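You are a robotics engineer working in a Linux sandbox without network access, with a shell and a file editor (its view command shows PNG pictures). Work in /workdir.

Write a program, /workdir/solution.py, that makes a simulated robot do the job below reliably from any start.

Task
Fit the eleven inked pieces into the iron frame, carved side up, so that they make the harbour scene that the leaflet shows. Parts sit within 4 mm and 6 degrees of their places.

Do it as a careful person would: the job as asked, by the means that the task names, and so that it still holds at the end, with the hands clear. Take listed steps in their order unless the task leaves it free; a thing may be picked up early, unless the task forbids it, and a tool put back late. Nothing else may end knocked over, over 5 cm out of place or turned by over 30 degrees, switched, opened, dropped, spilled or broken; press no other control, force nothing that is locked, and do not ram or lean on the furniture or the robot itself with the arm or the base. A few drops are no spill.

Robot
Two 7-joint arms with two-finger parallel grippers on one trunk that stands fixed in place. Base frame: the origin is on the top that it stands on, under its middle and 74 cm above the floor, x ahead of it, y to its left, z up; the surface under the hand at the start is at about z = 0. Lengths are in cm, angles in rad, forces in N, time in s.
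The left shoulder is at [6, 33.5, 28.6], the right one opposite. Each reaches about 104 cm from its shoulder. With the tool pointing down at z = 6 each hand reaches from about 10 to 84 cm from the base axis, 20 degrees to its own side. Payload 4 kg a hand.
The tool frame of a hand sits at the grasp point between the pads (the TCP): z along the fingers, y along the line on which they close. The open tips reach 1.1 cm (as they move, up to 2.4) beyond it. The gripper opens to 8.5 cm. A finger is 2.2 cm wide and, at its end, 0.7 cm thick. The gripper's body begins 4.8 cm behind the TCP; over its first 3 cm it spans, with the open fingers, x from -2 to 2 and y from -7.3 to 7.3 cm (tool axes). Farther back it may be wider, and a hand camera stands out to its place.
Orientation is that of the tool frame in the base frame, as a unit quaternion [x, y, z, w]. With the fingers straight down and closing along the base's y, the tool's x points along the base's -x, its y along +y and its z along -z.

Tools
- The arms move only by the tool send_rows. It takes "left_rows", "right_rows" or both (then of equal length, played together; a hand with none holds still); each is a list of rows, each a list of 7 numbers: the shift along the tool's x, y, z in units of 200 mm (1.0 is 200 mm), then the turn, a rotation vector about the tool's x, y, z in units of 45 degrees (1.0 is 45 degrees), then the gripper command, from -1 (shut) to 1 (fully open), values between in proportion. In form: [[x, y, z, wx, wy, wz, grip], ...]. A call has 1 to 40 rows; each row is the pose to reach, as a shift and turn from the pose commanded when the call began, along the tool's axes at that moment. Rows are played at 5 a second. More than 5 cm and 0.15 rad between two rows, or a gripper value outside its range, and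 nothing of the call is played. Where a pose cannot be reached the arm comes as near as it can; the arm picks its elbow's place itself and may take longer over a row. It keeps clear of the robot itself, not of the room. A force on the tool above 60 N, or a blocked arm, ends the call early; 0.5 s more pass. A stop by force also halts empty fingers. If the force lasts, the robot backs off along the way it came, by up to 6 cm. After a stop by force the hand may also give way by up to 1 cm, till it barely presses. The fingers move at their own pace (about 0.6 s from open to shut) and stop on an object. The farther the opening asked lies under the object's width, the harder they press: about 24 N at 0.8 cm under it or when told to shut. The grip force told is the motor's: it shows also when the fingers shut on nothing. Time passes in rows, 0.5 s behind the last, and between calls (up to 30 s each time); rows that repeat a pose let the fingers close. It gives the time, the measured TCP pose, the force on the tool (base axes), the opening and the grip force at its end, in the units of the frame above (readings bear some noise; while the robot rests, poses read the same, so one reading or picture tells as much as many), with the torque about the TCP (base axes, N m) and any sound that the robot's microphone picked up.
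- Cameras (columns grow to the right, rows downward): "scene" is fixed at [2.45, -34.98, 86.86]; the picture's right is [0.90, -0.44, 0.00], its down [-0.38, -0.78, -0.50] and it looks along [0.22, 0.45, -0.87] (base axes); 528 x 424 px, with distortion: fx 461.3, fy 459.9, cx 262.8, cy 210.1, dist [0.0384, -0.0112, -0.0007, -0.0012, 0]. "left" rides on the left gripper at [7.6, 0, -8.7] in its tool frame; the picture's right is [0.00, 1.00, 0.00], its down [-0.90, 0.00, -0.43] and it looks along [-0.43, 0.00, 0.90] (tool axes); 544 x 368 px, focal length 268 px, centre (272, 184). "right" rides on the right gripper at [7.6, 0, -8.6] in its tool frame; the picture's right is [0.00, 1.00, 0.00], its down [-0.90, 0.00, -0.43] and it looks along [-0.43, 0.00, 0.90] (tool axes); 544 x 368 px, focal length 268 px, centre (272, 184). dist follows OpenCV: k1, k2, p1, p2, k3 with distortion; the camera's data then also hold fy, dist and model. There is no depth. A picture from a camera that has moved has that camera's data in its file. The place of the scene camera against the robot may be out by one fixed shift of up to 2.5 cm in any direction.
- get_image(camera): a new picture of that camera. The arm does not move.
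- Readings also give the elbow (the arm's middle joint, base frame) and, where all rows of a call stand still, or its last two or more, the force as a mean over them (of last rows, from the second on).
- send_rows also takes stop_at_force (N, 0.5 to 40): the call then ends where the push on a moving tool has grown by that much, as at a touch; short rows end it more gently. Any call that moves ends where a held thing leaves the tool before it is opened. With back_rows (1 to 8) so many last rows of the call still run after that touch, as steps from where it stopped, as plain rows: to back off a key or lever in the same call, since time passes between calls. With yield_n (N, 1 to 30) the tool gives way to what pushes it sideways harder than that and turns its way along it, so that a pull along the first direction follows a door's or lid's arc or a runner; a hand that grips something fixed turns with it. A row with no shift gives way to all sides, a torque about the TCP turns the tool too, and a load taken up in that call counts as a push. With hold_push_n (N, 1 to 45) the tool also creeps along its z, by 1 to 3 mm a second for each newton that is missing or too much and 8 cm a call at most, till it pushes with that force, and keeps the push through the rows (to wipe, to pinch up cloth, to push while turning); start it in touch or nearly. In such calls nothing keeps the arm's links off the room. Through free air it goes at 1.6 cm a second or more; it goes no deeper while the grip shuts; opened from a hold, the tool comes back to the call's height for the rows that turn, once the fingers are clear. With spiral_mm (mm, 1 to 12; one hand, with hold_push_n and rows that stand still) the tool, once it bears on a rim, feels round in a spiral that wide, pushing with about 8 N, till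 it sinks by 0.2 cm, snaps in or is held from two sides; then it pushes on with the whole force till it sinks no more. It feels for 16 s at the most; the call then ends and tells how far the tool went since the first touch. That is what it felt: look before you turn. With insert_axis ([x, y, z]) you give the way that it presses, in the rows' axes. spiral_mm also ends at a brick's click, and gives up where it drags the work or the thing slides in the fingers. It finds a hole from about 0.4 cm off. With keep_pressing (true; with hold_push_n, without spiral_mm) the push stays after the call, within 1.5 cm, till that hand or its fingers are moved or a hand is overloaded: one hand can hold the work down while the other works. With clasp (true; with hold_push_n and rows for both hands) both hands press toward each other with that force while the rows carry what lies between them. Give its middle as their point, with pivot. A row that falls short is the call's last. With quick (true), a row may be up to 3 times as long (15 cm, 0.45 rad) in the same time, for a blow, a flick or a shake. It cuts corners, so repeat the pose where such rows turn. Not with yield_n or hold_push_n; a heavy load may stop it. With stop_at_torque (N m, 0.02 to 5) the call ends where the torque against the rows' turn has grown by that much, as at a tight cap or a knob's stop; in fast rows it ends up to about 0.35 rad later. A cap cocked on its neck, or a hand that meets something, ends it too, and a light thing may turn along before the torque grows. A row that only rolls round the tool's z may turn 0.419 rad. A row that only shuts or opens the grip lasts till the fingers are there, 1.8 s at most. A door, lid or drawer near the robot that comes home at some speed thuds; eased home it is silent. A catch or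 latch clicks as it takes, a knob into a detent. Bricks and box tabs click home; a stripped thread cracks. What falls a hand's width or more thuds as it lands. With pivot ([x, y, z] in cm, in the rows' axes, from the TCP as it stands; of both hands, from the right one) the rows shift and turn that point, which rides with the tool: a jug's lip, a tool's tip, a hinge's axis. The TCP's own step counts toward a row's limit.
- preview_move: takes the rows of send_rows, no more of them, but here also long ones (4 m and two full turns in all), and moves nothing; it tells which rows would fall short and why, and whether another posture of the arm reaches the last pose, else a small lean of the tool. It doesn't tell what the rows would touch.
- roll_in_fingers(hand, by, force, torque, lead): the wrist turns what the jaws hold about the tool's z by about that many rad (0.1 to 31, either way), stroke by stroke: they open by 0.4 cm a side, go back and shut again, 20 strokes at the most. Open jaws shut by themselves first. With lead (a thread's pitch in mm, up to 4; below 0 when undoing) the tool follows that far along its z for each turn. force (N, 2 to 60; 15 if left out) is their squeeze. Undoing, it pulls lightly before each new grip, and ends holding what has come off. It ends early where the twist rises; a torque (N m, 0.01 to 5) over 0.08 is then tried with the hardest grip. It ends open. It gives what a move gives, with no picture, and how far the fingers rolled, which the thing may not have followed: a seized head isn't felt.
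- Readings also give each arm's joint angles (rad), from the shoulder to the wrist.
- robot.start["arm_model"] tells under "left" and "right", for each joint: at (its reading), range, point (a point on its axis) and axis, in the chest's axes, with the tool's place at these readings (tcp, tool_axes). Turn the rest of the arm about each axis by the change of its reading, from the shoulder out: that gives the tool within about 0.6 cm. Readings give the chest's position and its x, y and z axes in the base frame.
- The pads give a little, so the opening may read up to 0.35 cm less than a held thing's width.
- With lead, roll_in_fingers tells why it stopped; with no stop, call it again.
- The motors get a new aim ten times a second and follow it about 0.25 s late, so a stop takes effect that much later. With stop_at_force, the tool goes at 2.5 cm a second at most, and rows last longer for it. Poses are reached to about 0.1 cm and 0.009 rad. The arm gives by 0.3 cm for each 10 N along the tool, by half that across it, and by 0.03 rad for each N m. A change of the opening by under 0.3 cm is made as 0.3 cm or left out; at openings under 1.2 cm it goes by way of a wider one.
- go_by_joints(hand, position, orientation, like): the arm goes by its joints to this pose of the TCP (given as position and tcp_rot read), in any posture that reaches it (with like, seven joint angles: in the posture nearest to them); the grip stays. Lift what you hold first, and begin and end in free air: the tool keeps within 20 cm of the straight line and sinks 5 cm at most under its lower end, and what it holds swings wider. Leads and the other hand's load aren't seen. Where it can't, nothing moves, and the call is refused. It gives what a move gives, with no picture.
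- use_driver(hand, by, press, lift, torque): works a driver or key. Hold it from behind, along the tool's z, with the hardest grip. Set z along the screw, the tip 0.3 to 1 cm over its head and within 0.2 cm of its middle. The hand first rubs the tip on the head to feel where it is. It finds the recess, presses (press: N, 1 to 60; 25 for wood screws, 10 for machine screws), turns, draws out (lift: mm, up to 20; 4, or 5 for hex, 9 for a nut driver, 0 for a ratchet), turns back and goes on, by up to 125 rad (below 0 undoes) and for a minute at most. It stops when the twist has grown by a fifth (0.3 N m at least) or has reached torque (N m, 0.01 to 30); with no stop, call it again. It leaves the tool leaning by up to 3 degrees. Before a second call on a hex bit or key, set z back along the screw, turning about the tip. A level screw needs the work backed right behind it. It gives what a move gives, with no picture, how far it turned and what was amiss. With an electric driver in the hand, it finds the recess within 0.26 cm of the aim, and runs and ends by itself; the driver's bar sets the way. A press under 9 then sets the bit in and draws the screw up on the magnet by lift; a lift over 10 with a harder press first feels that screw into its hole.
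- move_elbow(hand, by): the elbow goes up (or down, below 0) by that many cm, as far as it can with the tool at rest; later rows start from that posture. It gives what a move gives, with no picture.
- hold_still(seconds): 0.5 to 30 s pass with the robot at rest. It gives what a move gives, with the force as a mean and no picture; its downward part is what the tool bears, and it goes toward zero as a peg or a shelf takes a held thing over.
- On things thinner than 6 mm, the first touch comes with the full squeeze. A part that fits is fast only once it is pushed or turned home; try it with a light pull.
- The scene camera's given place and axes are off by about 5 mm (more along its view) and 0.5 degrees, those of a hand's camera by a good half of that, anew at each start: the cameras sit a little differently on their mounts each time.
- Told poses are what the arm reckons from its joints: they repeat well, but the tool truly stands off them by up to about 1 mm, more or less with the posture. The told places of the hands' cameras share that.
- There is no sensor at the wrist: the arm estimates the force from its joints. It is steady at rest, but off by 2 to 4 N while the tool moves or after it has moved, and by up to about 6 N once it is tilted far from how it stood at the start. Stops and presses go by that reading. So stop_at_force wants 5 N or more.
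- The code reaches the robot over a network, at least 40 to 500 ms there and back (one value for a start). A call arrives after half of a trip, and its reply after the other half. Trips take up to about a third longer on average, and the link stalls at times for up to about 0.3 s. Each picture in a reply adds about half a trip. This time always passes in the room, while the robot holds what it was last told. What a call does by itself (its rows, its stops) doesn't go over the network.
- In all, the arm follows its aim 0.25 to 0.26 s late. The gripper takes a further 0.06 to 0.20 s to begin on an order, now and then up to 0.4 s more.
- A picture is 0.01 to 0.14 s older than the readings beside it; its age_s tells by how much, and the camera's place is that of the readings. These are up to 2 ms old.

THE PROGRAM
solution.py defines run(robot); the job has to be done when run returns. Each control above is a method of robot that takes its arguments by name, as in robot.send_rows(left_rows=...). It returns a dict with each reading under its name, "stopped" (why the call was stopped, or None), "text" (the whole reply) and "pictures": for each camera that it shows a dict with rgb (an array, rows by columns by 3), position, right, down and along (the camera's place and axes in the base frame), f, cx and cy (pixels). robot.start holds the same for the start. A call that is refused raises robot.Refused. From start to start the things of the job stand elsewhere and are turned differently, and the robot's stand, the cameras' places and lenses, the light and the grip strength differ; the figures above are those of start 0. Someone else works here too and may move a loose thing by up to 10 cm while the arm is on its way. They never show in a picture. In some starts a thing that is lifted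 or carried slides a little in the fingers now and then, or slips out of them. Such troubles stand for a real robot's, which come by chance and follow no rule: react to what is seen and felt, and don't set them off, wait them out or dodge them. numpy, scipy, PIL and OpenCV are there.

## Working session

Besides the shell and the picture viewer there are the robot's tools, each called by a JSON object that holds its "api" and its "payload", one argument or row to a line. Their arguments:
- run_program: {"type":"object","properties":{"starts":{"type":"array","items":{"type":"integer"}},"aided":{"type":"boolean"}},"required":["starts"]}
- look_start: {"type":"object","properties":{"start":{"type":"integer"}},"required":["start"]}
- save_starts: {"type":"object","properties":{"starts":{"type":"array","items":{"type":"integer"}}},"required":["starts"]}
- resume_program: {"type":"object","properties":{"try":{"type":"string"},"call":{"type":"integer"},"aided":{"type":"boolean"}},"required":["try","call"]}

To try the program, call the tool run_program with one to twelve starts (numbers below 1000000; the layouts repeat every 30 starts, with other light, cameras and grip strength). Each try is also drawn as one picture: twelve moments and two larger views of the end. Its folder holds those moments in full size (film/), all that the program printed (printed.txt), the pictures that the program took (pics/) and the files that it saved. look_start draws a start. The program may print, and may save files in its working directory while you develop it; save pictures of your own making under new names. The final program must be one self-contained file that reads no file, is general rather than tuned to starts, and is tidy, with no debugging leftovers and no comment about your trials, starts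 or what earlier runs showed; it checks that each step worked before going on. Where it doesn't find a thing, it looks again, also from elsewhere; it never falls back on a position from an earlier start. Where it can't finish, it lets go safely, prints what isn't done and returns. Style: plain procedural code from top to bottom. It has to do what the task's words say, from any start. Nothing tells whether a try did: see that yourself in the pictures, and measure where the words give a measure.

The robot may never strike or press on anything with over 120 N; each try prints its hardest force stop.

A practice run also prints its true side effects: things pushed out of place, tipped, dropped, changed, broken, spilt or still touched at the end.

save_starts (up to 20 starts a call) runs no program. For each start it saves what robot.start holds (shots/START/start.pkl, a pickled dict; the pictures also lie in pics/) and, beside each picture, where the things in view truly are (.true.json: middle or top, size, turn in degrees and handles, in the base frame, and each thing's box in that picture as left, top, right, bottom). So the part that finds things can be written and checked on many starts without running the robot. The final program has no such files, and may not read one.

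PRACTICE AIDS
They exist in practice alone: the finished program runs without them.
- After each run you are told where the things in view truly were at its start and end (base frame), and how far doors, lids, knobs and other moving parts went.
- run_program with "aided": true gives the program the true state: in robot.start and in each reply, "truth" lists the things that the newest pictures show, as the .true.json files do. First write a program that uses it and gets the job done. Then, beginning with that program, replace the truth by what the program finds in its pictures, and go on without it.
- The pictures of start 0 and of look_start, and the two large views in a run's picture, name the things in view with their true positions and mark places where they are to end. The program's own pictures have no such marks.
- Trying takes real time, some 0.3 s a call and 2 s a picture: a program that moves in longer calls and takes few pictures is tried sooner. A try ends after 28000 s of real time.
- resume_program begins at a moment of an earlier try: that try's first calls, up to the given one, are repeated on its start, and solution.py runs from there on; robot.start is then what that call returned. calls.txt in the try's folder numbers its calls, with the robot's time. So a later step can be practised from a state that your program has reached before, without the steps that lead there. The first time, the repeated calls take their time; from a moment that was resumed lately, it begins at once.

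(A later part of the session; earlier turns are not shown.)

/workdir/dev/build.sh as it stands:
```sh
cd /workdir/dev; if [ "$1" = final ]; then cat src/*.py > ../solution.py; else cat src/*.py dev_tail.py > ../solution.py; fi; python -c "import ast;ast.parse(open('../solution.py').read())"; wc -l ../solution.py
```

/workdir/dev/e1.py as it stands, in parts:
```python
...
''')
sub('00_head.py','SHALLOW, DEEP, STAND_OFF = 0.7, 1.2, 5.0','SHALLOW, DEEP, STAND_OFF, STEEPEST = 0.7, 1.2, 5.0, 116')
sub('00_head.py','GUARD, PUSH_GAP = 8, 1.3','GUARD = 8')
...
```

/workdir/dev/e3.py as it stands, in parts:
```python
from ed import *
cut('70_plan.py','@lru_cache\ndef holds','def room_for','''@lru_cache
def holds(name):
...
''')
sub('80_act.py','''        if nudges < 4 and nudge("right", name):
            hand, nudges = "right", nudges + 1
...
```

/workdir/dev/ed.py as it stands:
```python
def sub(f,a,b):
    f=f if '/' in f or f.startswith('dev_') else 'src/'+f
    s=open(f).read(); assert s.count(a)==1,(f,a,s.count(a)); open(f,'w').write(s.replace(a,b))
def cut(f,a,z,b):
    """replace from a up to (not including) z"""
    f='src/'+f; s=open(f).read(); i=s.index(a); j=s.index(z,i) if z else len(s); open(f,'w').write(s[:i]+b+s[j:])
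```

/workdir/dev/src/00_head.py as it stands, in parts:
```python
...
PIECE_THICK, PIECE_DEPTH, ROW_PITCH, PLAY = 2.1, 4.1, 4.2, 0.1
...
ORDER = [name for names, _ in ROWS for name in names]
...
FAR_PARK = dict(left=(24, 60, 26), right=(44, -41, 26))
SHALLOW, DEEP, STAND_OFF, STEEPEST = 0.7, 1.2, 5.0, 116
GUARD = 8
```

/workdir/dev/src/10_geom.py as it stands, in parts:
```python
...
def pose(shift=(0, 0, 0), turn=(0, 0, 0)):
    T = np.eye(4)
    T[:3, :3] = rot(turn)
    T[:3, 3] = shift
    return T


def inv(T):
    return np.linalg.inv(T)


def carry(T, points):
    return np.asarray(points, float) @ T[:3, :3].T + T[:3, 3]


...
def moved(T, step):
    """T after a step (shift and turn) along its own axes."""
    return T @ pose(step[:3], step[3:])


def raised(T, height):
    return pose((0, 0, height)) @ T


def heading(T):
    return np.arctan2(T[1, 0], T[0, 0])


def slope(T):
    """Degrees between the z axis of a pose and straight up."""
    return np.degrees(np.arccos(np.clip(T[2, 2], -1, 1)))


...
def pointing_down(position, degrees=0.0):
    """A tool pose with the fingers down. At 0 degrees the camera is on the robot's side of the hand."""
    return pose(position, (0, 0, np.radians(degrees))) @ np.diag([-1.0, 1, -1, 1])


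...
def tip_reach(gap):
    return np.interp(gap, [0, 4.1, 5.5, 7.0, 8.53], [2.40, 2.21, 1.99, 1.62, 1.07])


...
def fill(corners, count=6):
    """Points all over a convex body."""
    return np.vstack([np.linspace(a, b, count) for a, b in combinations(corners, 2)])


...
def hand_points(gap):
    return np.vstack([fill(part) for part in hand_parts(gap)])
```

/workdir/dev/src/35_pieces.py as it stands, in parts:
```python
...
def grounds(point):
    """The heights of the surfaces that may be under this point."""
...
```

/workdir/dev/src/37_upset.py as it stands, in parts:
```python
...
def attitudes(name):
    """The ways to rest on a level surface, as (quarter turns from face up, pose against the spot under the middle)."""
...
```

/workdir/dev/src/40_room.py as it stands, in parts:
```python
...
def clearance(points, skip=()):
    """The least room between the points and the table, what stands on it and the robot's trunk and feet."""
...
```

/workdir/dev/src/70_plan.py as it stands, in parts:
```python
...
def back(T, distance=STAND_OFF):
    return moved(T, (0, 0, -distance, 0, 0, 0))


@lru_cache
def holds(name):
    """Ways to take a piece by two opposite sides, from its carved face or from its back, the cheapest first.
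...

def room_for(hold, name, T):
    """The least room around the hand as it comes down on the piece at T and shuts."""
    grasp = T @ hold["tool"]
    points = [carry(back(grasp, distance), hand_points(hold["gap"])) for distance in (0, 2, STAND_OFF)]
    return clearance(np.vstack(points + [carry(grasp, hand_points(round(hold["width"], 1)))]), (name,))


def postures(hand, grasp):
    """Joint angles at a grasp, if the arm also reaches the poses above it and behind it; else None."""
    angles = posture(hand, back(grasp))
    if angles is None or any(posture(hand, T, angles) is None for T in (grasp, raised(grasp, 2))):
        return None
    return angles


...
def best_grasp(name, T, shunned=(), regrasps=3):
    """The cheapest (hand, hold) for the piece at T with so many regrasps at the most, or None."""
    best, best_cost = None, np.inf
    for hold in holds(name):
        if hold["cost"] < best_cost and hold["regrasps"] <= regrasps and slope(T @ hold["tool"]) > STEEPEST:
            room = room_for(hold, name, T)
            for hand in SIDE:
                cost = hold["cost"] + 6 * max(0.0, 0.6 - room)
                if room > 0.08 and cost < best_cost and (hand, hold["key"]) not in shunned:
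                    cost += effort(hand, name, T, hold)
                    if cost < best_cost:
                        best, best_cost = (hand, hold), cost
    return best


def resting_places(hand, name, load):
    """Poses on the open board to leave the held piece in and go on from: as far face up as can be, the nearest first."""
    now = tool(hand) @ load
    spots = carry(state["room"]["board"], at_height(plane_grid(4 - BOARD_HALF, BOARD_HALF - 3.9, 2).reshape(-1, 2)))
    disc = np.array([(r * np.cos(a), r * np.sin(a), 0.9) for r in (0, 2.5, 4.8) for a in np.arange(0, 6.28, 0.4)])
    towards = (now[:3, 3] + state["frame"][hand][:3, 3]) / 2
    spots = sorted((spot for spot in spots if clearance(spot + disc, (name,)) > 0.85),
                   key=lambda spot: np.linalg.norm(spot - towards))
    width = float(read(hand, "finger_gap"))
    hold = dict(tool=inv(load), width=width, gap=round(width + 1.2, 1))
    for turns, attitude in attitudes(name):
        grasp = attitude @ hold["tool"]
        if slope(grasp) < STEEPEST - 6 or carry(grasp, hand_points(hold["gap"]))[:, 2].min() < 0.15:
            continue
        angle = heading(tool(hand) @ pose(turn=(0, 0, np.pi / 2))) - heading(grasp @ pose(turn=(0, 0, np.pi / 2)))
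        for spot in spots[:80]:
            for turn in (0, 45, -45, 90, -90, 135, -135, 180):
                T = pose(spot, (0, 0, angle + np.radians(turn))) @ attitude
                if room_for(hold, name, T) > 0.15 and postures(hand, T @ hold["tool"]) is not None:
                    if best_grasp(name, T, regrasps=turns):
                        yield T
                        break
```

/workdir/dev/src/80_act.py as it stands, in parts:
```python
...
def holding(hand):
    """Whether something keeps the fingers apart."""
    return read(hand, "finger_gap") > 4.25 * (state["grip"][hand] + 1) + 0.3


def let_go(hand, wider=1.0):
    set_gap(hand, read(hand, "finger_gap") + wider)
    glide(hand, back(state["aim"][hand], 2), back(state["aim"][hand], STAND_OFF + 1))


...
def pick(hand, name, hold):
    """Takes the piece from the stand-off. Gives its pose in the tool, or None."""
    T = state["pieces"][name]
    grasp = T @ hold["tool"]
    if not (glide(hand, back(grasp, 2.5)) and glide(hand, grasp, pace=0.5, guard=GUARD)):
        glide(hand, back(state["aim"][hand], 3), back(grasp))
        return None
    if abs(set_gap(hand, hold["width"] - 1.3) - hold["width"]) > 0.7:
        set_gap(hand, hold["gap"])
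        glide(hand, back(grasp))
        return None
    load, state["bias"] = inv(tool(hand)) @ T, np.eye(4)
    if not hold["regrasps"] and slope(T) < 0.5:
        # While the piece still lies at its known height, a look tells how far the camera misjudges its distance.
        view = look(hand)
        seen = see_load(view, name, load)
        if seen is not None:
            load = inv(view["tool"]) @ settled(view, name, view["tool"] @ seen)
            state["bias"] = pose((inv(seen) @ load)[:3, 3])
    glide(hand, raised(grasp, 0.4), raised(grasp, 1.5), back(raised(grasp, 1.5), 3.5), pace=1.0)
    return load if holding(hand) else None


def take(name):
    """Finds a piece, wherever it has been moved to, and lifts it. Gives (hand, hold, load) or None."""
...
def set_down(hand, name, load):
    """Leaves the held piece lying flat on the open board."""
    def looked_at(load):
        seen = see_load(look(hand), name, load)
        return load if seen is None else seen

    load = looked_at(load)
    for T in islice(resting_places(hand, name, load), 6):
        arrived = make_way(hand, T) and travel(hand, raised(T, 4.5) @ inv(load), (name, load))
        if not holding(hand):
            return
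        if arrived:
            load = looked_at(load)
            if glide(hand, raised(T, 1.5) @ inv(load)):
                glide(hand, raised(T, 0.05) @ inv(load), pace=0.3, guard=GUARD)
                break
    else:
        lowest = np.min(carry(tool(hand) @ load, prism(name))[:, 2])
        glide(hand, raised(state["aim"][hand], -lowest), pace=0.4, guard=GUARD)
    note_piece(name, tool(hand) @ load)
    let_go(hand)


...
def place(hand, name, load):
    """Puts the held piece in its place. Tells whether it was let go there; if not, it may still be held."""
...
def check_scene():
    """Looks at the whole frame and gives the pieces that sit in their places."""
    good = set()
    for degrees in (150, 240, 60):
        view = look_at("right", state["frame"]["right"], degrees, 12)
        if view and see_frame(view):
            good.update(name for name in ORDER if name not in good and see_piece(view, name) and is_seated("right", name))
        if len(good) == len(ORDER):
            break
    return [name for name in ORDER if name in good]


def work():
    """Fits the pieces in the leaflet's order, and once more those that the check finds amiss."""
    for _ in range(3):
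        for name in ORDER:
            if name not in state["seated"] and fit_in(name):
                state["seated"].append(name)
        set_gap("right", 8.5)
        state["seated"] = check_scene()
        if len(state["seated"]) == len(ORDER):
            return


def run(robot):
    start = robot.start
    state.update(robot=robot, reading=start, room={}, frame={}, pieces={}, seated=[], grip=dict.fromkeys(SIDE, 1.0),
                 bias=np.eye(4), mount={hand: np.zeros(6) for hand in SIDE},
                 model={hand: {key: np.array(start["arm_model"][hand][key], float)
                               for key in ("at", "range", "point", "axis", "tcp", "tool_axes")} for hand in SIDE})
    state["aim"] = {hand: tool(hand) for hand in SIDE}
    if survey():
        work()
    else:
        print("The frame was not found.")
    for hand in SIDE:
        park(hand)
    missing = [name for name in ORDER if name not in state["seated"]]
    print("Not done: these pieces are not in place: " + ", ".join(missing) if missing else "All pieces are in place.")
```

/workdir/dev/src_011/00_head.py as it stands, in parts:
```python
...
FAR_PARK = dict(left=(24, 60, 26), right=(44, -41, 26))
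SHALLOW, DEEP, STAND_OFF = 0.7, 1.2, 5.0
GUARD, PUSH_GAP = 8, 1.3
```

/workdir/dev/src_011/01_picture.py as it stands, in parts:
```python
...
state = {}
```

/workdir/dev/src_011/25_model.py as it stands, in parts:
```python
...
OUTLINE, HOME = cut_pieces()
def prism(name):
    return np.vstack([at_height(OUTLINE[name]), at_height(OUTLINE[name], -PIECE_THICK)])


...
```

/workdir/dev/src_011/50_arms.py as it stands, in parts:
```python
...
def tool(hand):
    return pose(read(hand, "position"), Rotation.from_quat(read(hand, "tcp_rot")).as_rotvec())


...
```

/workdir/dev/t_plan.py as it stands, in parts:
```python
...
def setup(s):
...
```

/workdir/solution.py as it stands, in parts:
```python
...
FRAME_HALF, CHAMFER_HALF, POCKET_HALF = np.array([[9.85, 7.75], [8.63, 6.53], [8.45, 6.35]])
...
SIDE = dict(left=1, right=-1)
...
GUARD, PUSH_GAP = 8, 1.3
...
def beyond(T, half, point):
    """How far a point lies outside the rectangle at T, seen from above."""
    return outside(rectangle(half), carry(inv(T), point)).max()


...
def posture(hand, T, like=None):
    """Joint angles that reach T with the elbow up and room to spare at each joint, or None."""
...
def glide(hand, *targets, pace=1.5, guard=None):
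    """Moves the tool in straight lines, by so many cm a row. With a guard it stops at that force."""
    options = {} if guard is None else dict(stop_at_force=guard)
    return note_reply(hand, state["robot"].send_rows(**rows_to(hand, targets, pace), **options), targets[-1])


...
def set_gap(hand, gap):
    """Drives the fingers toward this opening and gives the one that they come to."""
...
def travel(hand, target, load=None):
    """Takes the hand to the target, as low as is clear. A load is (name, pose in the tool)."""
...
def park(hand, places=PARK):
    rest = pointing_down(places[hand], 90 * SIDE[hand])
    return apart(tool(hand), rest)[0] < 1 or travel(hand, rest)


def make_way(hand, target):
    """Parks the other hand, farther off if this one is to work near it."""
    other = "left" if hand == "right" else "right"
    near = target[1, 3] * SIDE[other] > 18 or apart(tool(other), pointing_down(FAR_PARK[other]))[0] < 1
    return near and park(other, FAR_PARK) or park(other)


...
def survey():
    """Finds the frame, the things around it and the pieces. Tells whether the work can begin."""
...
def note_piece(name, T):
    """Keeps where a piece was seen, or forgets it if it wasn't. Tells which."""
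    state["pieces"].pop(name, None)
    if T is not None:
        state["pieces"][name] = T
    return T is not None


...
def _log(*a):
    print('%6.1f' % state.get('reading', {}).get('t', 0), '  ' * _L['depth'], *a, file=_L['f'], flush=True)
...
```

```bash
cd /workdir/dev; cat > t_up.py <<'EOF'
from t_plan import *
rng=np.random.default_rng(int(sys.argv[1]))
for s in map(int,sys.argv[2:]):
    setup(s); state['reading']=dict(state['reading'])
    n=rng.choice([n for n in ORDER if n in state['pieces']]); state['pieces'].pop(n)
    turns,att=attitudes(n)[rng.choice([5,5,5,1,2,3,4])]
    while True:
        p=np.r_[rng.uniform((12,-35),(48,40)),0]; p[2]=max(grounds(p))
        T=pose(p,(0,0,rng.uniform(0,6.28)))@att
        if clearance(carry(T,fill(prism(n)))+[0,0,.3])>.25: break
    out=f'{s} {n} {p.round()} turns{turns}'; t=time.time()
    for k in range(5):
        state['pieces'][n]=T
        c=best_grasp(n,T)
        if not c: out+=' NOGRASP'; break
        h,hold=c; out+=f" | {h[0]} {hold['key']} r{hold['regrasps']}"
        if not hold['regrasps']: break
        G=raised(T@hold['tool'],4); r=state['reading']
        r[h+'_position']=G[:3,3]; r[h+'_tcp_rot']=Rotation.from_matrix(G[:3,:3]).as_quat(); r[h+'_finger_gap']=hold['width']; r[h+'_joint angles']=postures(h,T@hold['tool'])
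        T=next(resting_places(h,n,inv(hold['tool'])),None)
        if T is None: out+=' NOREST'; break
        out+=f' ->{T[:2,3].round()} s{slope(T):.0f}'
    print(out,round(time.time()-t,1))
EOF
python t_up.py 1 $(seq 0 29)
```

```text
0 boat [ 46. -24.   1.] turns1 | r (False, 0, (1.2, 48, 0, 1.6)) r1 ->[36. -7.] s0 | r (False, 0, (0.7, 0, 0, 1.4)) r0 0.4
1 ray [27. 27.  1.] turns2 | l (True, 90, (1.2, 60, 0, 1.6)) r2 ->[28. 31.] s90 | l (False, 270, (1.2, 48, 0, 1.6)) r1 ->[28. 30.] s0 | r (False, 0, (0.7, 0, 0, 1.4)) r0 1.0
2 reed [13. 22.  0.] turns1 | r (False, 0, (1.2, 60, 0, 1.6)) r1 ->[45. 15.] s0 | r (False, 0, (0.7, 0, 0, 1.4)) r0 0.4
3 fish [ 40. -12.   1.] turns2 | l (True, 180, (1.2, 48, 0, 1.6)) r2 ->[27.  2.] s90 | r (False, 180, (1.2, 60, 0, 1.6)) r1 ->[28.  2.] s0 | r (False, 180, (0.7, 0, 0, 1.4)) r0 0.8
4 pebble [ 27. -20.   1.] turns2 | l (True, 180, (1.2, 48, 0, 1.6)) r2 ->[ 28. -17.] s90 | l (False, 180, (1.2, 48, 0, 1.6)) r1 ->[ 30. -17.] s0 | l (False, 180, (0.7, 0, 0, 1.4)) r0 0.7
5 cloud [22.  1.  2.] turns1 | l (False, 180, (1.2, 48, 0, 1.6)) r1 ->[26. -7.] s0 | r (False, 0, (0.7, 0, 0, 1.4)) r0 0.5
6 wave [18. 38.  0.] turns1 | l (True, 90, (1.2, 48, 0, 1.6)) r2 ->[26. 17.] s90 | r (False, 270, (1.2, 48, 0, 1.6)) r1 ->[31. 15.] s0 | r (False, 180, (0.7, 0, 0, 1.4)) r0 0.9
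7 ray [ 41. -21.   1.] turns2 | l (True, 270, (1.2, 48, 0, 1.6)) r2 ->[43. -6.] s90 | l (False, 90, (1.2, 60, 0, 1.6)) r1 ->[42. -1.] s0 | l (False, 0, (0.7, 0, 0, 1.4)) r0 1.0
8 sun [43. 31.  1.] turns1 | l (True, 180, (1.2, 78, 0, 1.6)) r2 ->[30. 25.] s90 | r (False, 180, (1.2, 60, 0, 1.6)) r1 ->[31. 25.] s0 | l (False, 0, (0.7, 0, 0, 1.4)) r0 1.1
9 reed [12. 13.  0.] turns2 | l (True, 270, (1.2, 48, 0, 1.6)) r2 ->[ 29. -14.] s90 | r (False, 90, (1.2, 48, 0, 1.6)) r1 ->[ 31. -14.] s0 | r (False, 180, (0.7, 0, 0, 1.4)) r0 0.8
10 hill [41. 37.  1.] turns1 | l (False, 180, (1.2, 60, 0, 1.6)) r1 ->[37. 33.] s0 | l (False, 0, (0.7, 0, 0, 1.4)) r0 0.7
11 cloud [44. -3.  1.] turns1 | l (False, 0, (1.2, 60, -12, 1.6)) r1 ->[40. -0.] s90 | l (False, 0, (1.2, 48, 0, 1.6)) r1 ->[39. -1.] s0 | l (False, 0, (0.7, 0, 0, 1.4)) r0 0.7
12 fish [36. 34.  1.] turns2 | l (True, 270, (1.2, 48, 0, 1.6)) r2 ->[34. 31.] s90 | l (False, 90, (1.2, 48, 0, 1.6)) r1 ->[34. 30.] s0 | l (False, 0, (0.7, 0, 0, 1.4)) r0 0.9
13 boat [ 42. -23.   1.] turns1 | r (False, 270, (1.2, 60, -12, 1.6)) r1 ->[ 34. -26.] s90 | r (False, 270, (1.2, 60, -12, 1.6)) r1 ->[ 20. -18.] s90 | r (False, 270, (1.2, 48, 0, 1.6)) r1 ->[ 20. -17.] s0 | l (False, 180, (0.7, 0, 0, 1.4)) r0 1.3
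14 wave [ 37. -22.   1.] turns2 | l (True, 180, (1.2, 48, 0, 1.6)) r2 ->[ 28. -16.] s90 | l (False, 180, (1.2, 48, 12, 1.6)) r1 ->[ 28. -16.] s90 | l (False, 180, (1.2, 48, 12, 1.6)) r1 ->[ 28. -16.] s90 | l (False, 180, (1.2, 48, 12, 1.6)) r1 ->[ 28. -16.] s90 | l (False, 180, (1.2, 48, 12, 1.6)) r1 ->[ 28. -16.] s90 2.0
15 boat [35. 26.  1.] turns2 | r (True, 0, (1.2, 48, 0, 1.6)) r2 ->[37. 20.] s90 | l (False, 0, (1.2, 60, 0, 1.6)) r1 ->[36. 20.] s0 | l (False, 0, (0.7, 0, 0, 1.4)) r0 0.8
16 pebble [19. 40.  0.] turns1 | l (True, 0, (1.2, 48, 0, 1.6)) r2 ->[39. 22.] s90 | l (False, 0, (1.2, 48, 0, 1.6)) r1 ->[39. 21.] s0 | l (False, 0, (0.7, 0, 0, 1.4)) r0 0.9
17 gull [ 15. -16.   0.] turns2 | r (True, 0, (1.2, 48, 0, 1.6)) r2 ->[27. -6.] s90 | r (False, 0, (1.2, 48, 12, 1.6)) r1 ->[29. -6.] s90 | r (False, 0, (1.2, 48, 12, 1.6)) r1 ->[29. -6.] s90 | r (False, 0, (1.2, 48, 12, 1.6)) r1 ->[29. -6.] s90 | r (False, 0, (1.2, 48, 12, 1.6)) r1 ->[29. -6.] s90 2.0
18 gull [17. -7.  0.] turns1 | r (False, 90, (1.2, 48, 0, 1.6)) r1 ->[ 28. -12.] s0 | l (False, 180, (0.7, 0, 0, 1.4)) r0 0.4
19 boat [28.  9.  1.] turns1 | r (False, 90, (1.2, 60, 0, 1.6)) r1 ->[24. -7.] s0 | r (False, 0, (0.7, 0, 0, 1.4)) r0 0.4
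20 reed [ 23. -12.   1.] turns1 | l (False, 180, (1.2, 48, -12, 1.6)) r1 NOREST 0.3
21 gull [40. 24.  1.] turns1 | r (True, 90, (1.2, 48, 0, 1.6)) r2 ->[32. 23.] s90 | l (False, 270, (1.2, 48, 0, 1.6)) r1 ->[28. 23.] s0 | r (False, 180, (0.7, 0, 0, 1.4)) r0 0.8
22 reed [15.  2.  0.] turns1 | l (False, 90, (1.2, 60, 0, 1.6)) r1 ->[27. -7.] s0 | l (False, 0, (0.7, 0, 0, 1.4)) r0 0.4
23 sun [47. -5.  1.] turns2 | l (True, 180, (1.2, 48, 0, 1.6)) r2 ->[43. -5.] s180 | l (True, 180, (1.2, 48, 0, 1.6)) r2 ->[43. -5.] s180 | l (True, 180, (1.2, 48, 0, 1.6)) r2 ->[43. -5.] s180 | l (True, 180, (1.2, 48, 0, 1.6)) r2 ->[43. -5.] s180 | l (True, 180, (1.2, 48, 0, 1.6)) r2 ->[43. -5.] s180 1.7
24 reed [ 26. -18.   1.] turns1 | l (True, 180, (1.2, 78, 0, 1.6)) r2 ->[29. -8.] s90 | l (False, 180, (1.2, 60, 0, 1.6)) r1 ->[28. -7.] s0 | r (False, 0, (0.7, 0, 0, 1.4)) r0 1.0
25 tower [39. -8.  1.] turns2 | l (True, 0, (1.2, 48, 0, 1.6)) r2 ->[ 35. -12.] s90 | r (False, 0, (1.2, 48, 0, 1.6)) r1 ->[ 35. -11.] s0 | r (False, 0, (0.7, 0, 0, 1.4)) r0 0.8
26 reed [26.  3.  1.] turns2 | l (True, 180, (1.2, 48, 0, 1.6)) r2 ->[31. 17.] s180 | l (True, 180, (1.2, 48, 0, 1.6)) r2 ->[31. 17.] s180 | l (True, 180, (1.2, 48, 0, 1.6)) r2 ->[31. 17.] s180 | l (True, 180, (1.2, 48, 0, 1.6)) r2 ->[31. 17.] s180 | l (True, 180, (1.2, 48, 0, 1.6)) r2 ->[31. 17.] s180 1.4
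27 gull [ 28. -19.   1.] turns1 | l (False, 0, (1.2, 48, 0, 1.6)) r1 ->[ 31. -12.] s0 | r (False, 0, (0.7, 0, 0, 1.4)) r0 0.5
28 hill [23. 40.  0.] turns2 | l (True, 180, (1.2, 48, 0, 1.6)) r2 ->[29. 17.] s90 | l (False, 180, (1.2, 48, 0, 1.6)) r1 ->[29. 10.] s0 | l (False, 0, (0.7, 0, 0, 1.4)) r0 0.8
29 sun [34. 25.  1.] turns1 | l (True, 180, (1.2, 48, 0, 1.6)) r2 ->[34. 15.] s180 | l (True, 180, (1.2, 48, 0, 1.6)) r2 ->[34. 15.] s180 | l (True, 180, (1.2, 48, 0, 1.6)) r2 ->[34. 15.] s180 | l (True, 180, (1.2, 48, 0, 1.6)) r2 ->[34. 15.] s180 | l (True, 180, (1.2, 48, 0, 1.6)) r2 ->[34. 15.] s180 1.8
```

```bash
cd /workdir/dev; cat > e4.py <<'EOF'
from ed import *
cut('70_plan.py','@lru_cache\ndef holds','def room_for','''def landings(name, load, gap, spare):
    """The attitudes in which a piece that is held like this can be set down with so much room under the hand."""
    grasps = ((turns, attitude, attitude @ inv(load)) for turns, attitude in attitudes(name))
    return [(turns, attitude) for turns, attitude, grasp in grasps if carry(grasp, hand_points(gap))[:, 2].min() > spare]


@lru_cache
def holds(name):
    """Ways to take a piece by two opposite sides, from its carved face or from its back, the cheapest first.

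    "regrasps" tells how often it must be set down after such a hold. Only a shallow, upright hold on the parallel
    sides can put it in place, and between two holds it can be turned over by a quarter at the most.
    """
    left_top, left_bottom, right_bottom, right_top = OUTLINE[name][:, 0]
    slant = np.arctan((left_top - left_bottom + right_top - right_bottom) / 2 / PIECE_DEPTH)
    ways = [(SHALLOW, 0, 0, 1.4), (SHALLOW - 0.25, 0, 0, 1.4), (SHALLOW, 0, 0, 0.8),
            *product([DEEP], (0, 12, -12, 24, -24, 36, 48, 60, 78, 96), (0, 12, -12), [1.6])]
    points, found = fill(prism(name), 25), []
    for key in product((False, True), (0, 180, 90, 270), ways):
        under, turn, (depth, lean, tilt, spare) = key
        across, sine = turn % 180 > 0, np.sin(np.radians(lean))
        tips = pose((OUTLINE[name][:, 0].mean(), 0, -PIECE_THICK * under), (0, 0, -slant * across))
        tips = tips @ pose(turn=(np.pi * under, 0, 0)) @ pointing_down((0, 0, 0.65 * abs(sine) - depth), turn)
        tips, leaning = moved(tips, (0.7 * sine, 0, 0, 0, 0, 0)), pose(turn=(0, np.radians(lean), 0))
        x, y, z = carry(inv(tips @ leaning), points).T
        between = y[(abs(x) < 1.1) & (z < 0)]
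        width, middle = np.ptp(between), (between.min() + between.max()) / 2
        # A piece that is taken at a tilt comes square with the pads as they shut.
        grasp, square = (back(moved(tips, (0, middle, 0, angle, 0, 0)) @ leaning, tip_reach(width))
                         for angle in (np.radians(tilt), 0))
        for turns, _ in landings(name, inv(square), round(width, 1), 0.4)[:1]:
            regrasps = 1 + turns if under or across or depth == DEEP else 0
            cost = 10 * regrasps + 2 * across + abs(lean - 3) / 12 + abs(tilt) / 4 + 4 * (DEEP - depth) + 4 * (1.6 - spare)
            found.append(dict(key=key, tool=grasp, load=inv(square), width=width, regrasps=regrasps, cost=cost,
                              gap=round(min(width + spare + 0.8 * (regrasps > 1), 8.5), 1)))
    return sorted(found, key=lambda hold: hold["cost"])


''')
sub('70_plan.py','''    for turns, attitude in attitudes(name):
        grasp = attitude @ hold["tool"]
        if slope(grasp) < STEEPEST - 6 or carry(grasp, hand_points(hold["gap"]))[:, 2].min() < 0.15:
            continue
        angle = heading(tool(hand) @ pose(turn=(0, 0, np.pi / 2))) - heading(grasp @ pose(turn=(0, 0, np.pi / 2)))
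''','''    across = pose(turn=(0, 0, np.pi / 2))
    for turns, attitude in landings(name, load, hold["gap"], 0.15):
        angle = heading(tool(hand) @ across) - heading(attitude @ hold["tool"] @ across)
''')
sub('70_plan.py',' and slope(T @ hold["tool"]) > STEEPEST:',' and slope(T @ hold["tool"]) > 110:')
sub('00_head.py','SHALLOW, DEEP, STAND_OFF, STEEPEST = 0.7, 1.2, 5.0, 116','SHALLOW, DEEP, STAND_OFF = 0.7, 1.2, 5.0')
sub('80_act.py','''    load, state["bias"] = inv(tool(hand)) @ T, np.eye(4)
''','''    load, state["bias"] = inv(tool(hand)) @ grasp @ hold["load"], np.eye(4)
''')
EOF
python e4.py; sed -i "s/inv(hold\['tool'\])),None/hold['load']),None/" t_up.py; python t_up.py 1 $(seq 0 29) | sed 's/, 1.6))/))/g; s/False/F/g; s/True/T/g; s/, /,/g' | cut -c1-210; python - <<'EOF'
from t_frame import *
for n in ('gull','boat','sun'):
    print(n,[(h['key'][0],h['key'][1],h['key'][2][1],h['regrasps']) for h in holds(n) if h['key'][2][2]==0 and abs(h['key'][2][1])>=24 and h['key'][1] in (0,90)])
EOF
```

```text
0 boat [ 46. -24.   1.] turns1 | l (F,180,(1.2,-24,0)) r1 ->[36. -7.] s0 | r (F,0,(0.7,0,0,1.4)) r0 0.5
1 ray [27. 27.  1.] turns2 | l (T,90,(1.2,60,0)) r2 ->[28. 31.] s90 | l (F,270,(1.2,48,0)) r1 ->[28. 30.] s0 | r (F,0,(0.7,0,0,1.4)) r0 1.2
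2 reed [13. 22.  0.] turns1 | r (F,0,(1.2,60,0)) r1 ->[45. 15.] s0 | r (F,0,(0.7,0,0,1.4)) r0 0.5
3 fish [ 40. -12.   1.] turns2 | r (T,270,(1.2,-24,0)) r2 ->[29.  2.] s90 | r (F,270,(1.2,48,0)) r1 ->[28.  2.] s0 | r (F,0,(0.7,0,0,1.4)) r0 0.8
4 pebble [ 27. -20.   1.] turns2 | r (T,0,(1.2,-24,0)) r2 ->[ 30. -18.] s90 | r (F,180,(1.2,48,-12)) r1 ->[ 29. -17.] s0 | r (F,0,(0.7,0,0,1.4)) r0 1.2
5 cloud [22.  1.  2.] turns1 | l (F,180,(1.2,48,0)) r1 ->[26. -7.] s0 | r (F,0,(0.7,0,0,1.4)) r0 0.6
6 wave [18. 38.  0.] turns1 | l (T,270,(1.2,-24,0)) r2 ->[27. 20.] s90 | r (F,270,(1.2,60,-12)) r1 ->[29. 15.] s0 | r (F,180,(0.7,0,0,1.4)) r0 2.1
7 ray [ 41. -21.   1.] turns2 | r (T,0,(1.2,-24,-12)) r2 ->[42. -8.] s90 | r (F,180,(1.2,60,0)) r1 ->[42. -1.] s0 | r (F,180,(0.7,0,0,1.4)) r0 0.9
8 sun [43. 31.  1.] turns1 | l (T,180,(1.2,78,0)) r2 ->[30. 25.] s90 | r (F,180,(1.2,60,0)) r1 ->[31. 25.] s0 | l (F,0,(0.7,0,0,1.4)) r0 1.2
9 reed [12. 13.  0.] turns2 | l (T,270,(1.2,48,0)) r2 ->[ 29. -14.] s90 | r (F,90,(1.2,48,0)) r1 ->[ 31. -14.] s0 | r (F,180,(0.7,0,0,1.4)) r0 0.9
10 hill [41. 37.  1.] turns1 | l (F,180,(1.2,60,0)) r1 ->[37. 33.] s0 | l (F,0,(0.7,0,0,1.4)) r0 0.8
11 cloud [44. -3.  1.] turns1 | l (F,0,(1.2,60,-12)) r1 ->[39. -1.] s0 | l (F,0,(0.7,0,0,1.4)) r0 0.5
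12 fish [36. 34.  1.] turns2 | r (T,270,(1.2,-24,0)) r2 ->[33. 31.] s90 | l (F,270,(1.2,48,12)) r1 ->[34. 30.] s0 | l (F,180,(0.7,0,0,1.4)) r0 1.2
13 boat [ 42. -23.   1.] turns1 | r (F,270,(1.2,60,-12)) r1 ->[ 20. -17.] s0 | l (F,180,(0.7,0,0,1.4)) r0 0.7
14 wave [ 37. -22.   1.] turns2 | l (T,90,(1.2,-24,0)) r2 ->[ 32. -23.] s90 | r (F,90,(1.2,48,12)) r1 ->[ 29. -16.] s0 | r (F,180,(0.7,0,0,1.4)) r0 1.6
15 boat [35. 26.  1.] turns2 | l (T,180,(1.2,-24,0)) r2 ->[35. 19.] s90 | l (F,180,(1.2,-24,0)) r1 ->[36. 20.] s0 | l (F,180,(0.7,0,0,1.4)) r0 0.8
16 pebble [19. 40.  0.] turns1 | l (T,0,(1.2,48,0)) r3 ->[39. 22.] s90 | l (F,0,(1.2,48,0)) r1 ->[39. 21.] s0 | l (F,0,(0.7,0,0,1.4)) r0 1.2
17 gull [ 15. -16.   0.] turns2 | l (T,270,(1.2,-24,0)) r2 ->[27. -8.] s90 | l (F,270,(1.2,60,0)) r1 ->[29. -7.] s0 | l (F,180,(0.7,0,0,1.4)) r0 0.9
18 gull [17. -7.  0.] turns1 | r (F,270,(1.2,-24,0)) r1 ->[ 28. -12.] s0 | l (F,180,(0.7,0,0,1.4)) r0 0.4
19 boat [28.  9.  1.] turns1 | r (F,90,(1.2,60,0)) r1 ->[24. -7.] s0 | r (F,0,(0.7,0,0,1.4)) r0 0.5
20 reed [ 23. -12.   1.] turns1 | l (F,180,(1.2,48,-12)) r1 ->[26. -7.] s0 | l (F,180,(0.7,0,0,1.4)) r0 0.5
21 gull [40. 24.  1.] turns1 | r (T,270,(1.2,-24,0)) r2 ->[32. 23.] s90 | l (F,270,(1.2,48,0)) r1 ->[28. 23.] s0 | r (F,180,(0.7,0,0,1.4)) r0 0.9
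22 reed [15.  2.  0.] turns1 | l (F,90,(1.2,60,0)) r1 ->[27. -7.] s0 | l (F,0,(0.7,0,0,1.4)) r0 0.5
23 sun [47. -5.  1.] turns2 | r (T,90,(1.2,-24,0)) r2 ->[43. -6.] s90 | r (F,90,(1.2,48,0)) r1 ->[43. -5.] s0 | r (F,180,(0.7,0,0,1.4)) r0 0.8
24 reed [ 26. -18.   1.] turns1 | l (T,180,(1.2,96,0)) r2 ->[29. -8.] s90 | l (F,180,(1.2,60,0)) r1 ->[28. -7.] s0 | r (F,0,(0.7,0,0,1.4)) r0 1.0
25 tower [39. -8.  1.] turns2 | r (T,0,(1.2,-12,0)) r2 ->[ 43. -20.] s90 | r (F,180,(1.2,60,0)) r1 ->[ 34. -11.] s0 | r (F,180,(0.7,0,0,1.4)) r0 3.5
26 reed [26.  3.  1.] turns2 | l (T,180,(1.2,-24,0)) r2 ->[32. 16.] s90 | l (F,180,(1.2,-24,0)) r1 ->[32. 17.] s0 | l (F,180,(0.7,0,0,1.4)) r0 0.7
27 gull [ 28. -19.   1.] turns1 | r (F,180,(1.2,-24,0)) r1 ->[ 31. -12.] s0 | r (F,0,(0.7,0,0,1.4)) r0 0.4
28 hill [23. 40.  0.] turns2 | r (T,180,(1.2,-12,0)) r2 ->[31. 16.] s90 | l (F,0,(1.2,48,0)) r1 ->[29. 10.] s0 | l (F,0,(0.7,0,0,1.4)) r0 0.7
29 sun [34. 25.  1.] turns1 | l (T,180,(1.2,78,0)) r2 ->[33. 14.] s90 | l (F,180,(1.2,60,0)) r1 ->[33. 15.] s0 | l (F,0,(0.7,0,0,1.4)) r0 1.0
gull [(False, 0, 24, 1), (False, 0, -24, 1), (False, 0, 36, 1), (False, 0, 48, 1), (False, 90, 24, 1), (False, 90, -24, 1), (False, 0, 60, 1), (False, 90, 36, 1), (False, 90, 48, 1), (False, 90, 60, 1), (True, 90, -24, 2), (True, 90, 48, 2), (False, 0, 78, 2), (True, 0, 78, 2), (True, 90, 60, 2), (False, 0, 96, 2), (True, 0, 96, 2), (False, 90, 78, 2), (True, 90, 78, 2), (False, 90, 96, 2), (True, 90, 96, 2), (True, 0, 24, 3), (True, 0, -24, 3), (True, 0, 36, 3), (True, 0, 48, 3), (True, 90, 24, 3), (True, 0, 60, 3), (True, 90, 36, 3)]
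boat [(False, 0, 24, 1), (False, 0, -24, 1), (False, 0, 36, 1), (False, 0, 48, 1), (False, 90, 24, 1), (False, 90, -24, 1), (False, 0, 60, 1), (False, 90, 36, 1), (False, 90, 48, 1), (False, 90, 60, 1), (True, 0, -24, 2), (True, 0, 48, 2), (True, 90, -24, 2), (True, 0, 60, 2), (True, 90, 48, 2), (False, 0, 78, 2), (True, 0, 78, 2), (True, 90, 60, 2), (False, 0, 96, 2), (True, 0, 96, 2), (False, 90, 78, 2), (True, 90, 78, 2), (False, 90, 96, 2), (True, 90, 96, 2), (True, 0, 24, 3), (True, 0, 36, 3), (True, 90, 24, 3), (True, 90, 36, 3)]
sun [(False, 0, 24, 1), (False, 0, -24, 1), (False, 0, 36, 1), (False, 0, 48, 1), (False, 90, 24, 1), (False, 90, -24, 1), (False, 0, 60, 1), (False, 90, 36, 1), (False, 90, 48, 1), (False, 90, 60, 1), (True, 0, 48, 2), (True, 90, -24, 2), (True, 0, 60, 2), (True, 90, 48, 2), (False, 0, 78, 2), (True, 0, 78, 2), (True, 90, 60, 2), (False, 0, 96, 2), (True, 0, 96, 2), (False, 90, 78, 2), (True, 90, 78, 2), (False, 90, 96, 2), (True, 90, 96, 2), (True, 0, 24, 3), (True, 0, -24, 3), (True, 0, 36, 3), (True, 90, 24, 3), (True, 90, 36, 3)]
```

```bash
cd /workdir/dev; cat > e5.py <<'EOF'
from ed import *
sub('70_plan.py','''def landings(name''','''def flatness(grasp):
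    """The cost of holding the tool nearly level."""
    return max(0.0, 135 - slope(grasp)) / 4


def landings(name''')
sub('70_plan.py','''        for turns, _ in landings(name, inv(square), round(width, 1), 0.4)[:1]:
            regrasps = 1 + turns if under or across or depth == DEEP else 0
            cost = 10 * regrasps + 2 * across + abs(lean - 3) / 12 + abs(tilt) / 4 + 4 * (DEEP - depth) + 4 * (1.6 - spare)
''','''        for turns, attitude in landings(name, inv(square), round(width, 1), 0.4)[:1]:
            regrasps = 1 + turns if under or across or depth == DEEP else 0
            cost = 12 * regrasps + flatness(attitude @ square) + 2 * across + abs(lean - 3) / 12 + abs(tilt) / 4
            cost += 4 * (DEEP - depth) + 4 * (1.6 - spare)
''')
sub('70_plan.py','cost = hold["cost"] + 6 * max(0.0, 0.6 - room)','cost = hold["cost"] + flatness(T @ hold["tool"]) + 6 * max(0.0, 0.6 - room)')
cut('80_act.py','def work()',None,'''def work():
    """Fits the pieces in the leaflet's order, and once more those that the check finds amiss."""
    for _ in range(3):
        for name in ORDER:
            if name not in state["seated"]:
                if not fit_in(name):
                    break
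                state["seated"].append(name)
        state["seated"] = check_scene()
        if len(state["seated"]) == len(ORDER):
            return


def run(robot):
    start = robot.start
    state.update(robot=robot, reading=start, room={}, frame={}, pieces={}, seated=[], grip=dict.fromkeys(SIDE, 1.0),
                 bias=np.eye(4), mount={hand: np.zeros(6) for hand in SIDE},
                 model={hand: {key: np.array(start["arm_model"][hand][key], float)
                               for key in ("at", "range", "point", "axis", "tcp", "tool_axes")} for hand in SIDE})
    state["aim"] = {hand: tool(hand) for hand in SIDE}
    try:
        if survey():
            work()
        else:
            print("The frame was not found.")
    except robot.Refused as refusal:
        print("The robot refused a move:", refusal)
    for hand in SIDE:
        if holding(hand):
            lower(hand)
            let_go(hand)
        park(hand)
    missing = [name for name in ORDER if name not in state["seated"]]
    print("Not done, these pieces are not in place: " + ", ".join(missing) if missing else "All pieces are in place.")
''')
sub('80_act.py','''def let_go(''','''def lower(hand):
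    """Goes straight down till the hand or its load touches something."""
    glide(hand, raised(state["aim"][hand], 1 - state["aim"][hand][2, 3]), pace=0.4, guard=GUARD)


def let_go(''')
sub('80_act.py','''        lowest = np.min(carry(tool(hand) @ load, prism(name))[:, 2])
        glide(hand, raised(state["aim"][hand], -lowest), pace=0.4, guard=GUARD)
''','''        lower(hand)
''')
sub('80_act.py','''    """Leaves the held piece lying flat on the open board."""''','''    """Leaves the held piece on the open board."""''')
sub('80_act.py','''    good = set()
''','''    good = set()
    set_gap("right", 8.5)
''')
open('dev_upset.py','w').write('''
# ======== practice only: tumble pieces on purpose
_fit_in = fit_in; _done = set(); _holds = holds
_rng = np.random.default_rng(0)
def fit_in(name):
    global holds, _rng
    if not _done: _rng = np.random.default_rng(int(abs(state['frame']['right'][0, 3]) * 1000))
    if name not in _done and name in UPSET:
        _done.add(name)
        holds = lambda n: [h for h in _holds(n) if not h['key'][0] and h['key'][2][1] in (36, 48) and h['key'][2][2] == 0]
        taken = take(name); holds = _holds
        if taken:
            hand, hold, load = taken
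            ang = _rng.choice([90, 135, 135]); F = state['frame'][hand]
            for k in range(300):
                spot = F[:3, 3] + np.r_[_rng.uniform(-11, 11), _rng.uniform(-22, 22), 0]
                if beyond(F, FRAME_HALF, spot) < (1 if k < 200 else -3): continue
                spot[2] = 5.5 if ang == 90 else 9.5
                G = pointing_down((0, 0, 0), _rng.uniform(0, 360)) @ pose(turn=(0, np.radians(hold['key'][2][1] - ang), 0))
                G = pose(spot - carry(G @ load, (0, 0, -1.05))) @ G
                if posture(hand, G) is not None and clearance(carry(G, hand_points(8.5)), (name,)) > 1 and make_way(hand, G) and travel(hand, G, (name, load)): break
            _log('UPSET', name, ang, spot)
            set_gap(hand, 8.5); glide(hand, raised(state['aim'][hand], 4)); park(hand); note_piece(name, None)
    if ORDER.index(name) > max(map(ORDER.index, UPSET)): raise KeyboardInterrupt
    return _fit_in(name)
UPSET = ORDER[:5]
_run2 = run
def run(robot):
    try: _run2(robot)
    except KeyboardInterrupt: print('practice ended', state['seated'])
''')
EOF
python e5.py; python t_up.py 1 $(seq 0 11) | sed 's/, 1.6))/))/g; s/False/F/g; s/True/T/g; s/, /,/g' | cut -c1-210; sh build.sh; cat dev_upset.py >> ../solution.py
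```

```text
0 boat [ 46. -24.   1.] turns1 | r (F,0,(1.2,48,0)) r1 ->[36. -7.] s0 | r (F,0,(0.7,0,0,1.4)) r0 0.5
1 ray [27. 27.  1.] turns2 | l (T,90,(1.2,60,0)) r2 ->[28. 31.] s90 | l (F,270,(1.2,48,0)) r1 ->[28. 30.] s0 | r (F,0,(0.7,0,0,1.4)) r0 1.1
2 reed [13. 22.  0.] turns1 | r (F,0,(1.2,60,0)) r1 ->[45. 15.] s0 | r (F,0,(0.7,0,0,1.4)) r0 0.5
3 fish [ 40. -12.   1.] turns2 | l (T,90,(1.2,48,0)) r2 ->[28.  3.] s90 | r (F,270,(1.2,48,0)) r1 ->[28.  2.] s0 | r (F,180,(0.7,0,0,1.4)) r0 0.8
4 pebble [ 27. -20.   1.] turns2 | l (T,180,(1.2,48,0)) r2 ->[ 28. -17.] s90 | l (F,180,(1.2,48,0)) r1 ->[ 30. -17.] s0 | l (F,180,(0.7,0,0,1.4)) r0 0.8
5 cloud [22.  1.  2.] turns1 | l (F,180,(1.2,48,0)) r1 ->[26. -7.] s0 | r (F,0,(0.7,0,0,1.4)) r0 0.5
6 wave [18. 38.  0.] turns1 | l (T,90,(1.2,48,0)) r2 ->[26. 17.] s90 | r (F,270,(1.2,48,0)) r1 ->[31. 15.] s0 | r (F,180,(0.7,0,0,1.4)) r0 1.1
7 ray [ 41. -21.   1.] turns2 | l (T,180,(1.2,0,0)) r3 ->[42. -7.] s180 | r (T,270,(1.2,60,0)) r2 ->[42.  0.] s90 | l (F,90,(1.2,48,0)) r1 ->[42. -1.] s0 | l (F,0,(0.7,0,0,1.4)) r0 1.6
8 sun [43. 31.  1.] turns1 | l (T,180,(1.2,78,0)) r2 ->[30. 25.] s90 | r (F,180,(1.2,48,12)) r1 ->[31. 25.] s0 | r (F,0,(0.7,0,0,1.4)) r0 1.1
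9 reed [12. 13.  0.] turns2 | l (T,270,(1.2,48,0)) r2 ->[ 29. -14.] s90 | r (F,90,(1.2,48,0)) r1 ->[ 31. -14.] s0 | r (F,180,(0.7,0,0,1.4)) r0 0.9
10 hill [41. 37.  1.] turns1 | l (F,180,(1.2,48,-12)) r1 ->[37. 33.] s0 | l (F,180,(0.7,0,0,1.4)) r0 0.7
11 cloud [44. -3.  1.] turns1 | l (F,0,(1.2,60,-12)) r1 ->[39. -1.] s0 | l (F,0,(0.7,0,0,1.4)) r0 0.4
1527 ../solution.py
```

{"api": "run_program", "payload": {
  "starts": [0,5,7],
  "aided": true
}}

```text
start 0: the program ran to its end; ended at 1220 s after 488 calls; force stops 0; side effects: none; picture: runs/012_start0/film.png
truly, at the start (base frame, cm): iron frame middle [35.0, 9.0, 1.6], turned -90.0 degrees; reed piece middle [44.7, -7.4, 2.0], turned -38.0 degrees; wave piece middle [36.9, 45.0, 1.6], turned -136.0 degrees; fish piece middle [21.4, -22.2, 1.5], turned -156.0 degrees; pebble piece middle [47.8, 16.3, 2.0], turned 60.0 degrees; hill piece middle [26.8, 32.9, 2.0], turned 138.0 degrees; boat piece middle [44.9, -16.0, 2.0], turned -113.0 degrees; tower piece middle [37.1, 24.3, 2.0], turned -12.0 degrees; cloud piece middle [48.1, 1.1, 2.0], turned 22.0 degrees; gull piece middle [19.4, 22.4, 1.1], turned -49.0 degrees; sun piece middle [23.9, -8.6, 2.0], turned -146.0 degrees; ray piece middle [39.0, 36.3, 2.0], turned 50.0 degrees; puzzle block leaflet middle [63.7, 17.0, 13.3], turned -93.0 degrees; puzzle work board middle [37.5, 9.0, 0.5], turned -90.0 degrees; yellow t-shirt middle [47.2, -39.7, 3.5], its own corners (two of the hem, then the upper outer ends) [[39.5, -40.4, 0.5], [46.7, -39.5, 0.6], [52.3, -49.8, 0.5], [41.8, -32.2, 0.5]], the middle of its top edge [55.8, -42.1, 0.9], 21% lying open; washing tub middle [47.0, -41.0, 4.3], turned -90.0 degrees
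truly, at the end (base frame, cm): iron frame middle [35.0, 9.0, 1.6], turned -90.0 degrees; reed piece middle [44.8, -7.2, 2.0], turned -38.0 degrees; wave piece middle [37.0, 45.0, 1.6], turned -136.0 degrees; fish piece middle [21.4, -22.2, 1.5], turned -156.0 degrees; pebble piece middle [47.8, 16.3, 2.0], turned 60.0 degrees; hill piece middle [44.2, -13.2, 2.0], turned 65.0 degrees; boat piece middle [46.9, -17.2, 2.0], turned -115.0 degrees; tower piece middle [37.1, 24.3, 2.0], turned -12.0 degrees; cloud piece middle [39.2, 15.1, 2.4], turned -90.0 degrees; gull piece middle [39.3, 11.3, 2.4], turned -90.0 degrees; sun piece middle [39.2, 6.7, 2.4], turned -90.0 degrees; ray piece middle [39.2, 2.9, 2.4], turned -90.0 degrees; yellow t-shirt middle [47.2, -39.7, 3.5], its own corners (two of the hem, then the upper outer ends) [[39.5, -40.4, 0.5], [46.7, -39.5, 0.6], [52.3, -49.8, 0.5], [41.8, -32.2, 0.5]], the middle of its top edge [55.8, -42.1, 0.9], 21% lying open; washing tub middle [47.0, -41.0, 4.3], turned -90.0 degrees; puzzle work board middle [37.5, 9.0, 0.5], turned -90.0 degrees; puzzle block leaflet middle [63.7, 17.0, 13.3], turned -93.0 degrees
Not done, these pieces are not in place: hill, boat, tower, reed, wave, fish, pebble

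start 5: the program ran to its end; ended at 1238 s after 473 calls; force stops 0; side effects: none; picture: runs/012_start5/film.png
truly, at the start (base frame, cm): iron frame middle [29.6, 8.8, 1.6], turned -90.0 degrees; reed piece middle [36.5, -9.0, 2.0], turned 157.0 degrees; wave piece middle [36.6, 45.5, 1.1], turned -103.0 degrees; fish piece middle [18.4, -19.8, 2.0], turned 37.0 degrees; pebble piece middle [43.4, 13.0, 2.0], turned 146.0 degrees; hill piece middle [22.7, 35.8, 2.0], turned 6.0 degrees; boat piece middle [43.8, -20.0, 2.0], turned 43.0 degrees; tower piece middle [31.2, 30.8, 2.0], turned 79.0 degrees; cloud piece middle [42.8, 1.6, 2.0], turned -157.0 degrees; gull piece middle [20.8, 26.8, 2.0], turned -8.0 degrees; sun piece middle [14.2, 3.6, 1.1], turned 43.0 degrees; ray piece middle [42.2, 35.9, 2.0], turned 86.0 degrees; puzzle block leaflet middle [58.5, 11.8, 13.3], turned -90.0 degrees; puzzle work board middle [32.1, 8.8, 0.5], turned -90.0 degrees; yellow t-shirt middle [42.3, -39.7, 3.5], its own corners (two of the hem, then the upper outer ends) [[34.5, -40.4, 0.5], [41.7, -39.4, 0.6], [47.3, -49.8, 0.5], [36.9, -32.1, 0.5]], the middle of its top edge [50.8, -42.1, 0.9], 21% lying open; washing tub middle [42.0, -41.0, 4.3], turned -90.0 degrees
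truly, at the end (base frame, cm): iron frame middle [29.6, 8.8, 1.6], turned -90.0 degrees; wave piece middle [36.6, 45.5, 1.1], turned -103.0 degrees; pebble piece middle [43.4, 13.0, 2.0], turned 146.0 degrees; boat piece middle [43.8, -20.0, 2.0], turned 43.0 degrees; tower piece middle [31.2, 30.8, 2.0], turned 79.0 degrees; cloud piece middle [33.8, 14.9, 2.4], turned -90.0 degrees; gull piece middle [33.8, 11.0, 2.4], turned -90.0 degrees; yellow t-shirt middle [42.3, -39.7, 3.5], its own corners (two of the hem, then the upper outer ends) [[34.5, -40.4, 0.5], [41.7, -39.4, 0.6], [47.3, -49.8, 0.5], [36.9, -32.1, 0.5]], the middle of its top edge [50.8, -42.1, 0.9], 21% lying open; washing tub middle [42.0, -41.0, 4.3], turned -90.0 degrees; puzzle work board middle [32.1, 8.8, 0.5], turned -90.0 degrees; puzzle block leaflet middle [58.5, 11.8, 13.3], turned -90.0 degrees
Not done, these pieces are not in place: hill, boat, tower, reed, wave, fish, pebble

start 7: the program ran to its end; ended at 314 s after 81 calls; force stops 0; side effects: none; picture: runs/012_start7/film.png
truly, at the start (base frame, cm): iron frame middle [26.9, 6.0, 1.6], turned -4.0 degrees; reed piece middle [42.3, 7.8, 2.0], turned -151.0 degrees; wave piece middle [47.0, 33.4, 2.0], turned 166.0 degrees; fish piece middle [25.4, -27.0, 2.0], turned 91.0 degrees; pebble piece middle [32.9, 22.0, 2.0], turned -104.0 degrees; hill piece middle [20.7, 27.6, 2.0], turned 31.0 degrees; boat piece middle [33.8, -23.5, 2.0], turned 28.0 degrees; tower piece middle [42.4, 21.6, 2.0], turned -100.0 degrees; cloud piece middle [34.9, -10.6, 2.0], turned 27.0 degrees; gull piece middle [17.0, 19.2, 1.6], turned 156.0 degrees; sun piece middle [19.4, -12.0, 2.0], turned 127.0 degrees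; ray piece middle [30.8, 31.9, 2.0], turned 177.0 degrees; puzzle block leaflet middle [58.8, 4.0, 13.3], turned -90.0 degrees; puzzle work board middle [32.3, 5.5, 0.5], turned -92.0 degrees; yellow t-shirt middle [42.3, -44.7, 3.5], its own corners (two of the hem, then the upper outer ends) [[34.5, -45.4, 0.5], [41.7, -44.4, 0.6], [47.4, -54.8, 0.5], [36.9, -37.1, 0.5]], the middle of its top edge [50.8, -47.1, 0.9], 21% lying open; washing tub middle [42.0, -46.0, 4.3], turned -90.0 degrees
truly, at the end (base frame, cm): iron frame middle [26.9, 6.0, 1.6], turned -4.0 degrees; reed piece middle [42.3, 7.8, 2.0], turned -151.0 degrees; wave piece middle [47.0, 33.4, 2.0], turned 166.0 degrees; fish piece middle [25.4, -27.0, 2.0], turned 91.0 degrees; pebble piece middle [32.9, 22.0, 2.0], turned -104.0 degrees; hill piece middle [20.7, 27.6, 2.0], turned 31.0 degrees; boat piece middle [33.8, -23.5, 2.0], turned 28.0 degrees; tower piece middle [42.4, 21.6, 2.0], turned -100.0 degrees; cloud piece middle [31.7, 16.8, 2.0], turned -108.0 degrees; gull piece middle [17.0, 19.2, 1.6], turned 156.0 degrees; sun piece middle [19.4, -12.0, 2.0], turned 127.0 degrees; ray piece middle [30.8, 31.9, 2.0], turned 177.0 degrees; puzzle work board middle [32.3, 5.5, 0.5], turned -92.0 degrees; yellow t-shirt middle [42.3, -44.7, 3.5], its own corners (two of the hem, then the upper outer ends) [[34.5, -45.4, 0.5], [41.7, -44.4, 0.6], [47.4, -54.8, 0.5], [36.9, -37.1, 0.5]], the middle of its top edge [50.8, -47.1, 0.9], 21% lying open; puzzle block leaflet middle [58.8, 4.0, 13.3], turned -90.0 degrees; washing tub middle [42.0, -46.0, 4.3], turned -90.0 degrees
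Not done, these pieces are not in place: cloud, gull, sun, ray, hill, boat, tower, reed, wave, fish, pebble
```

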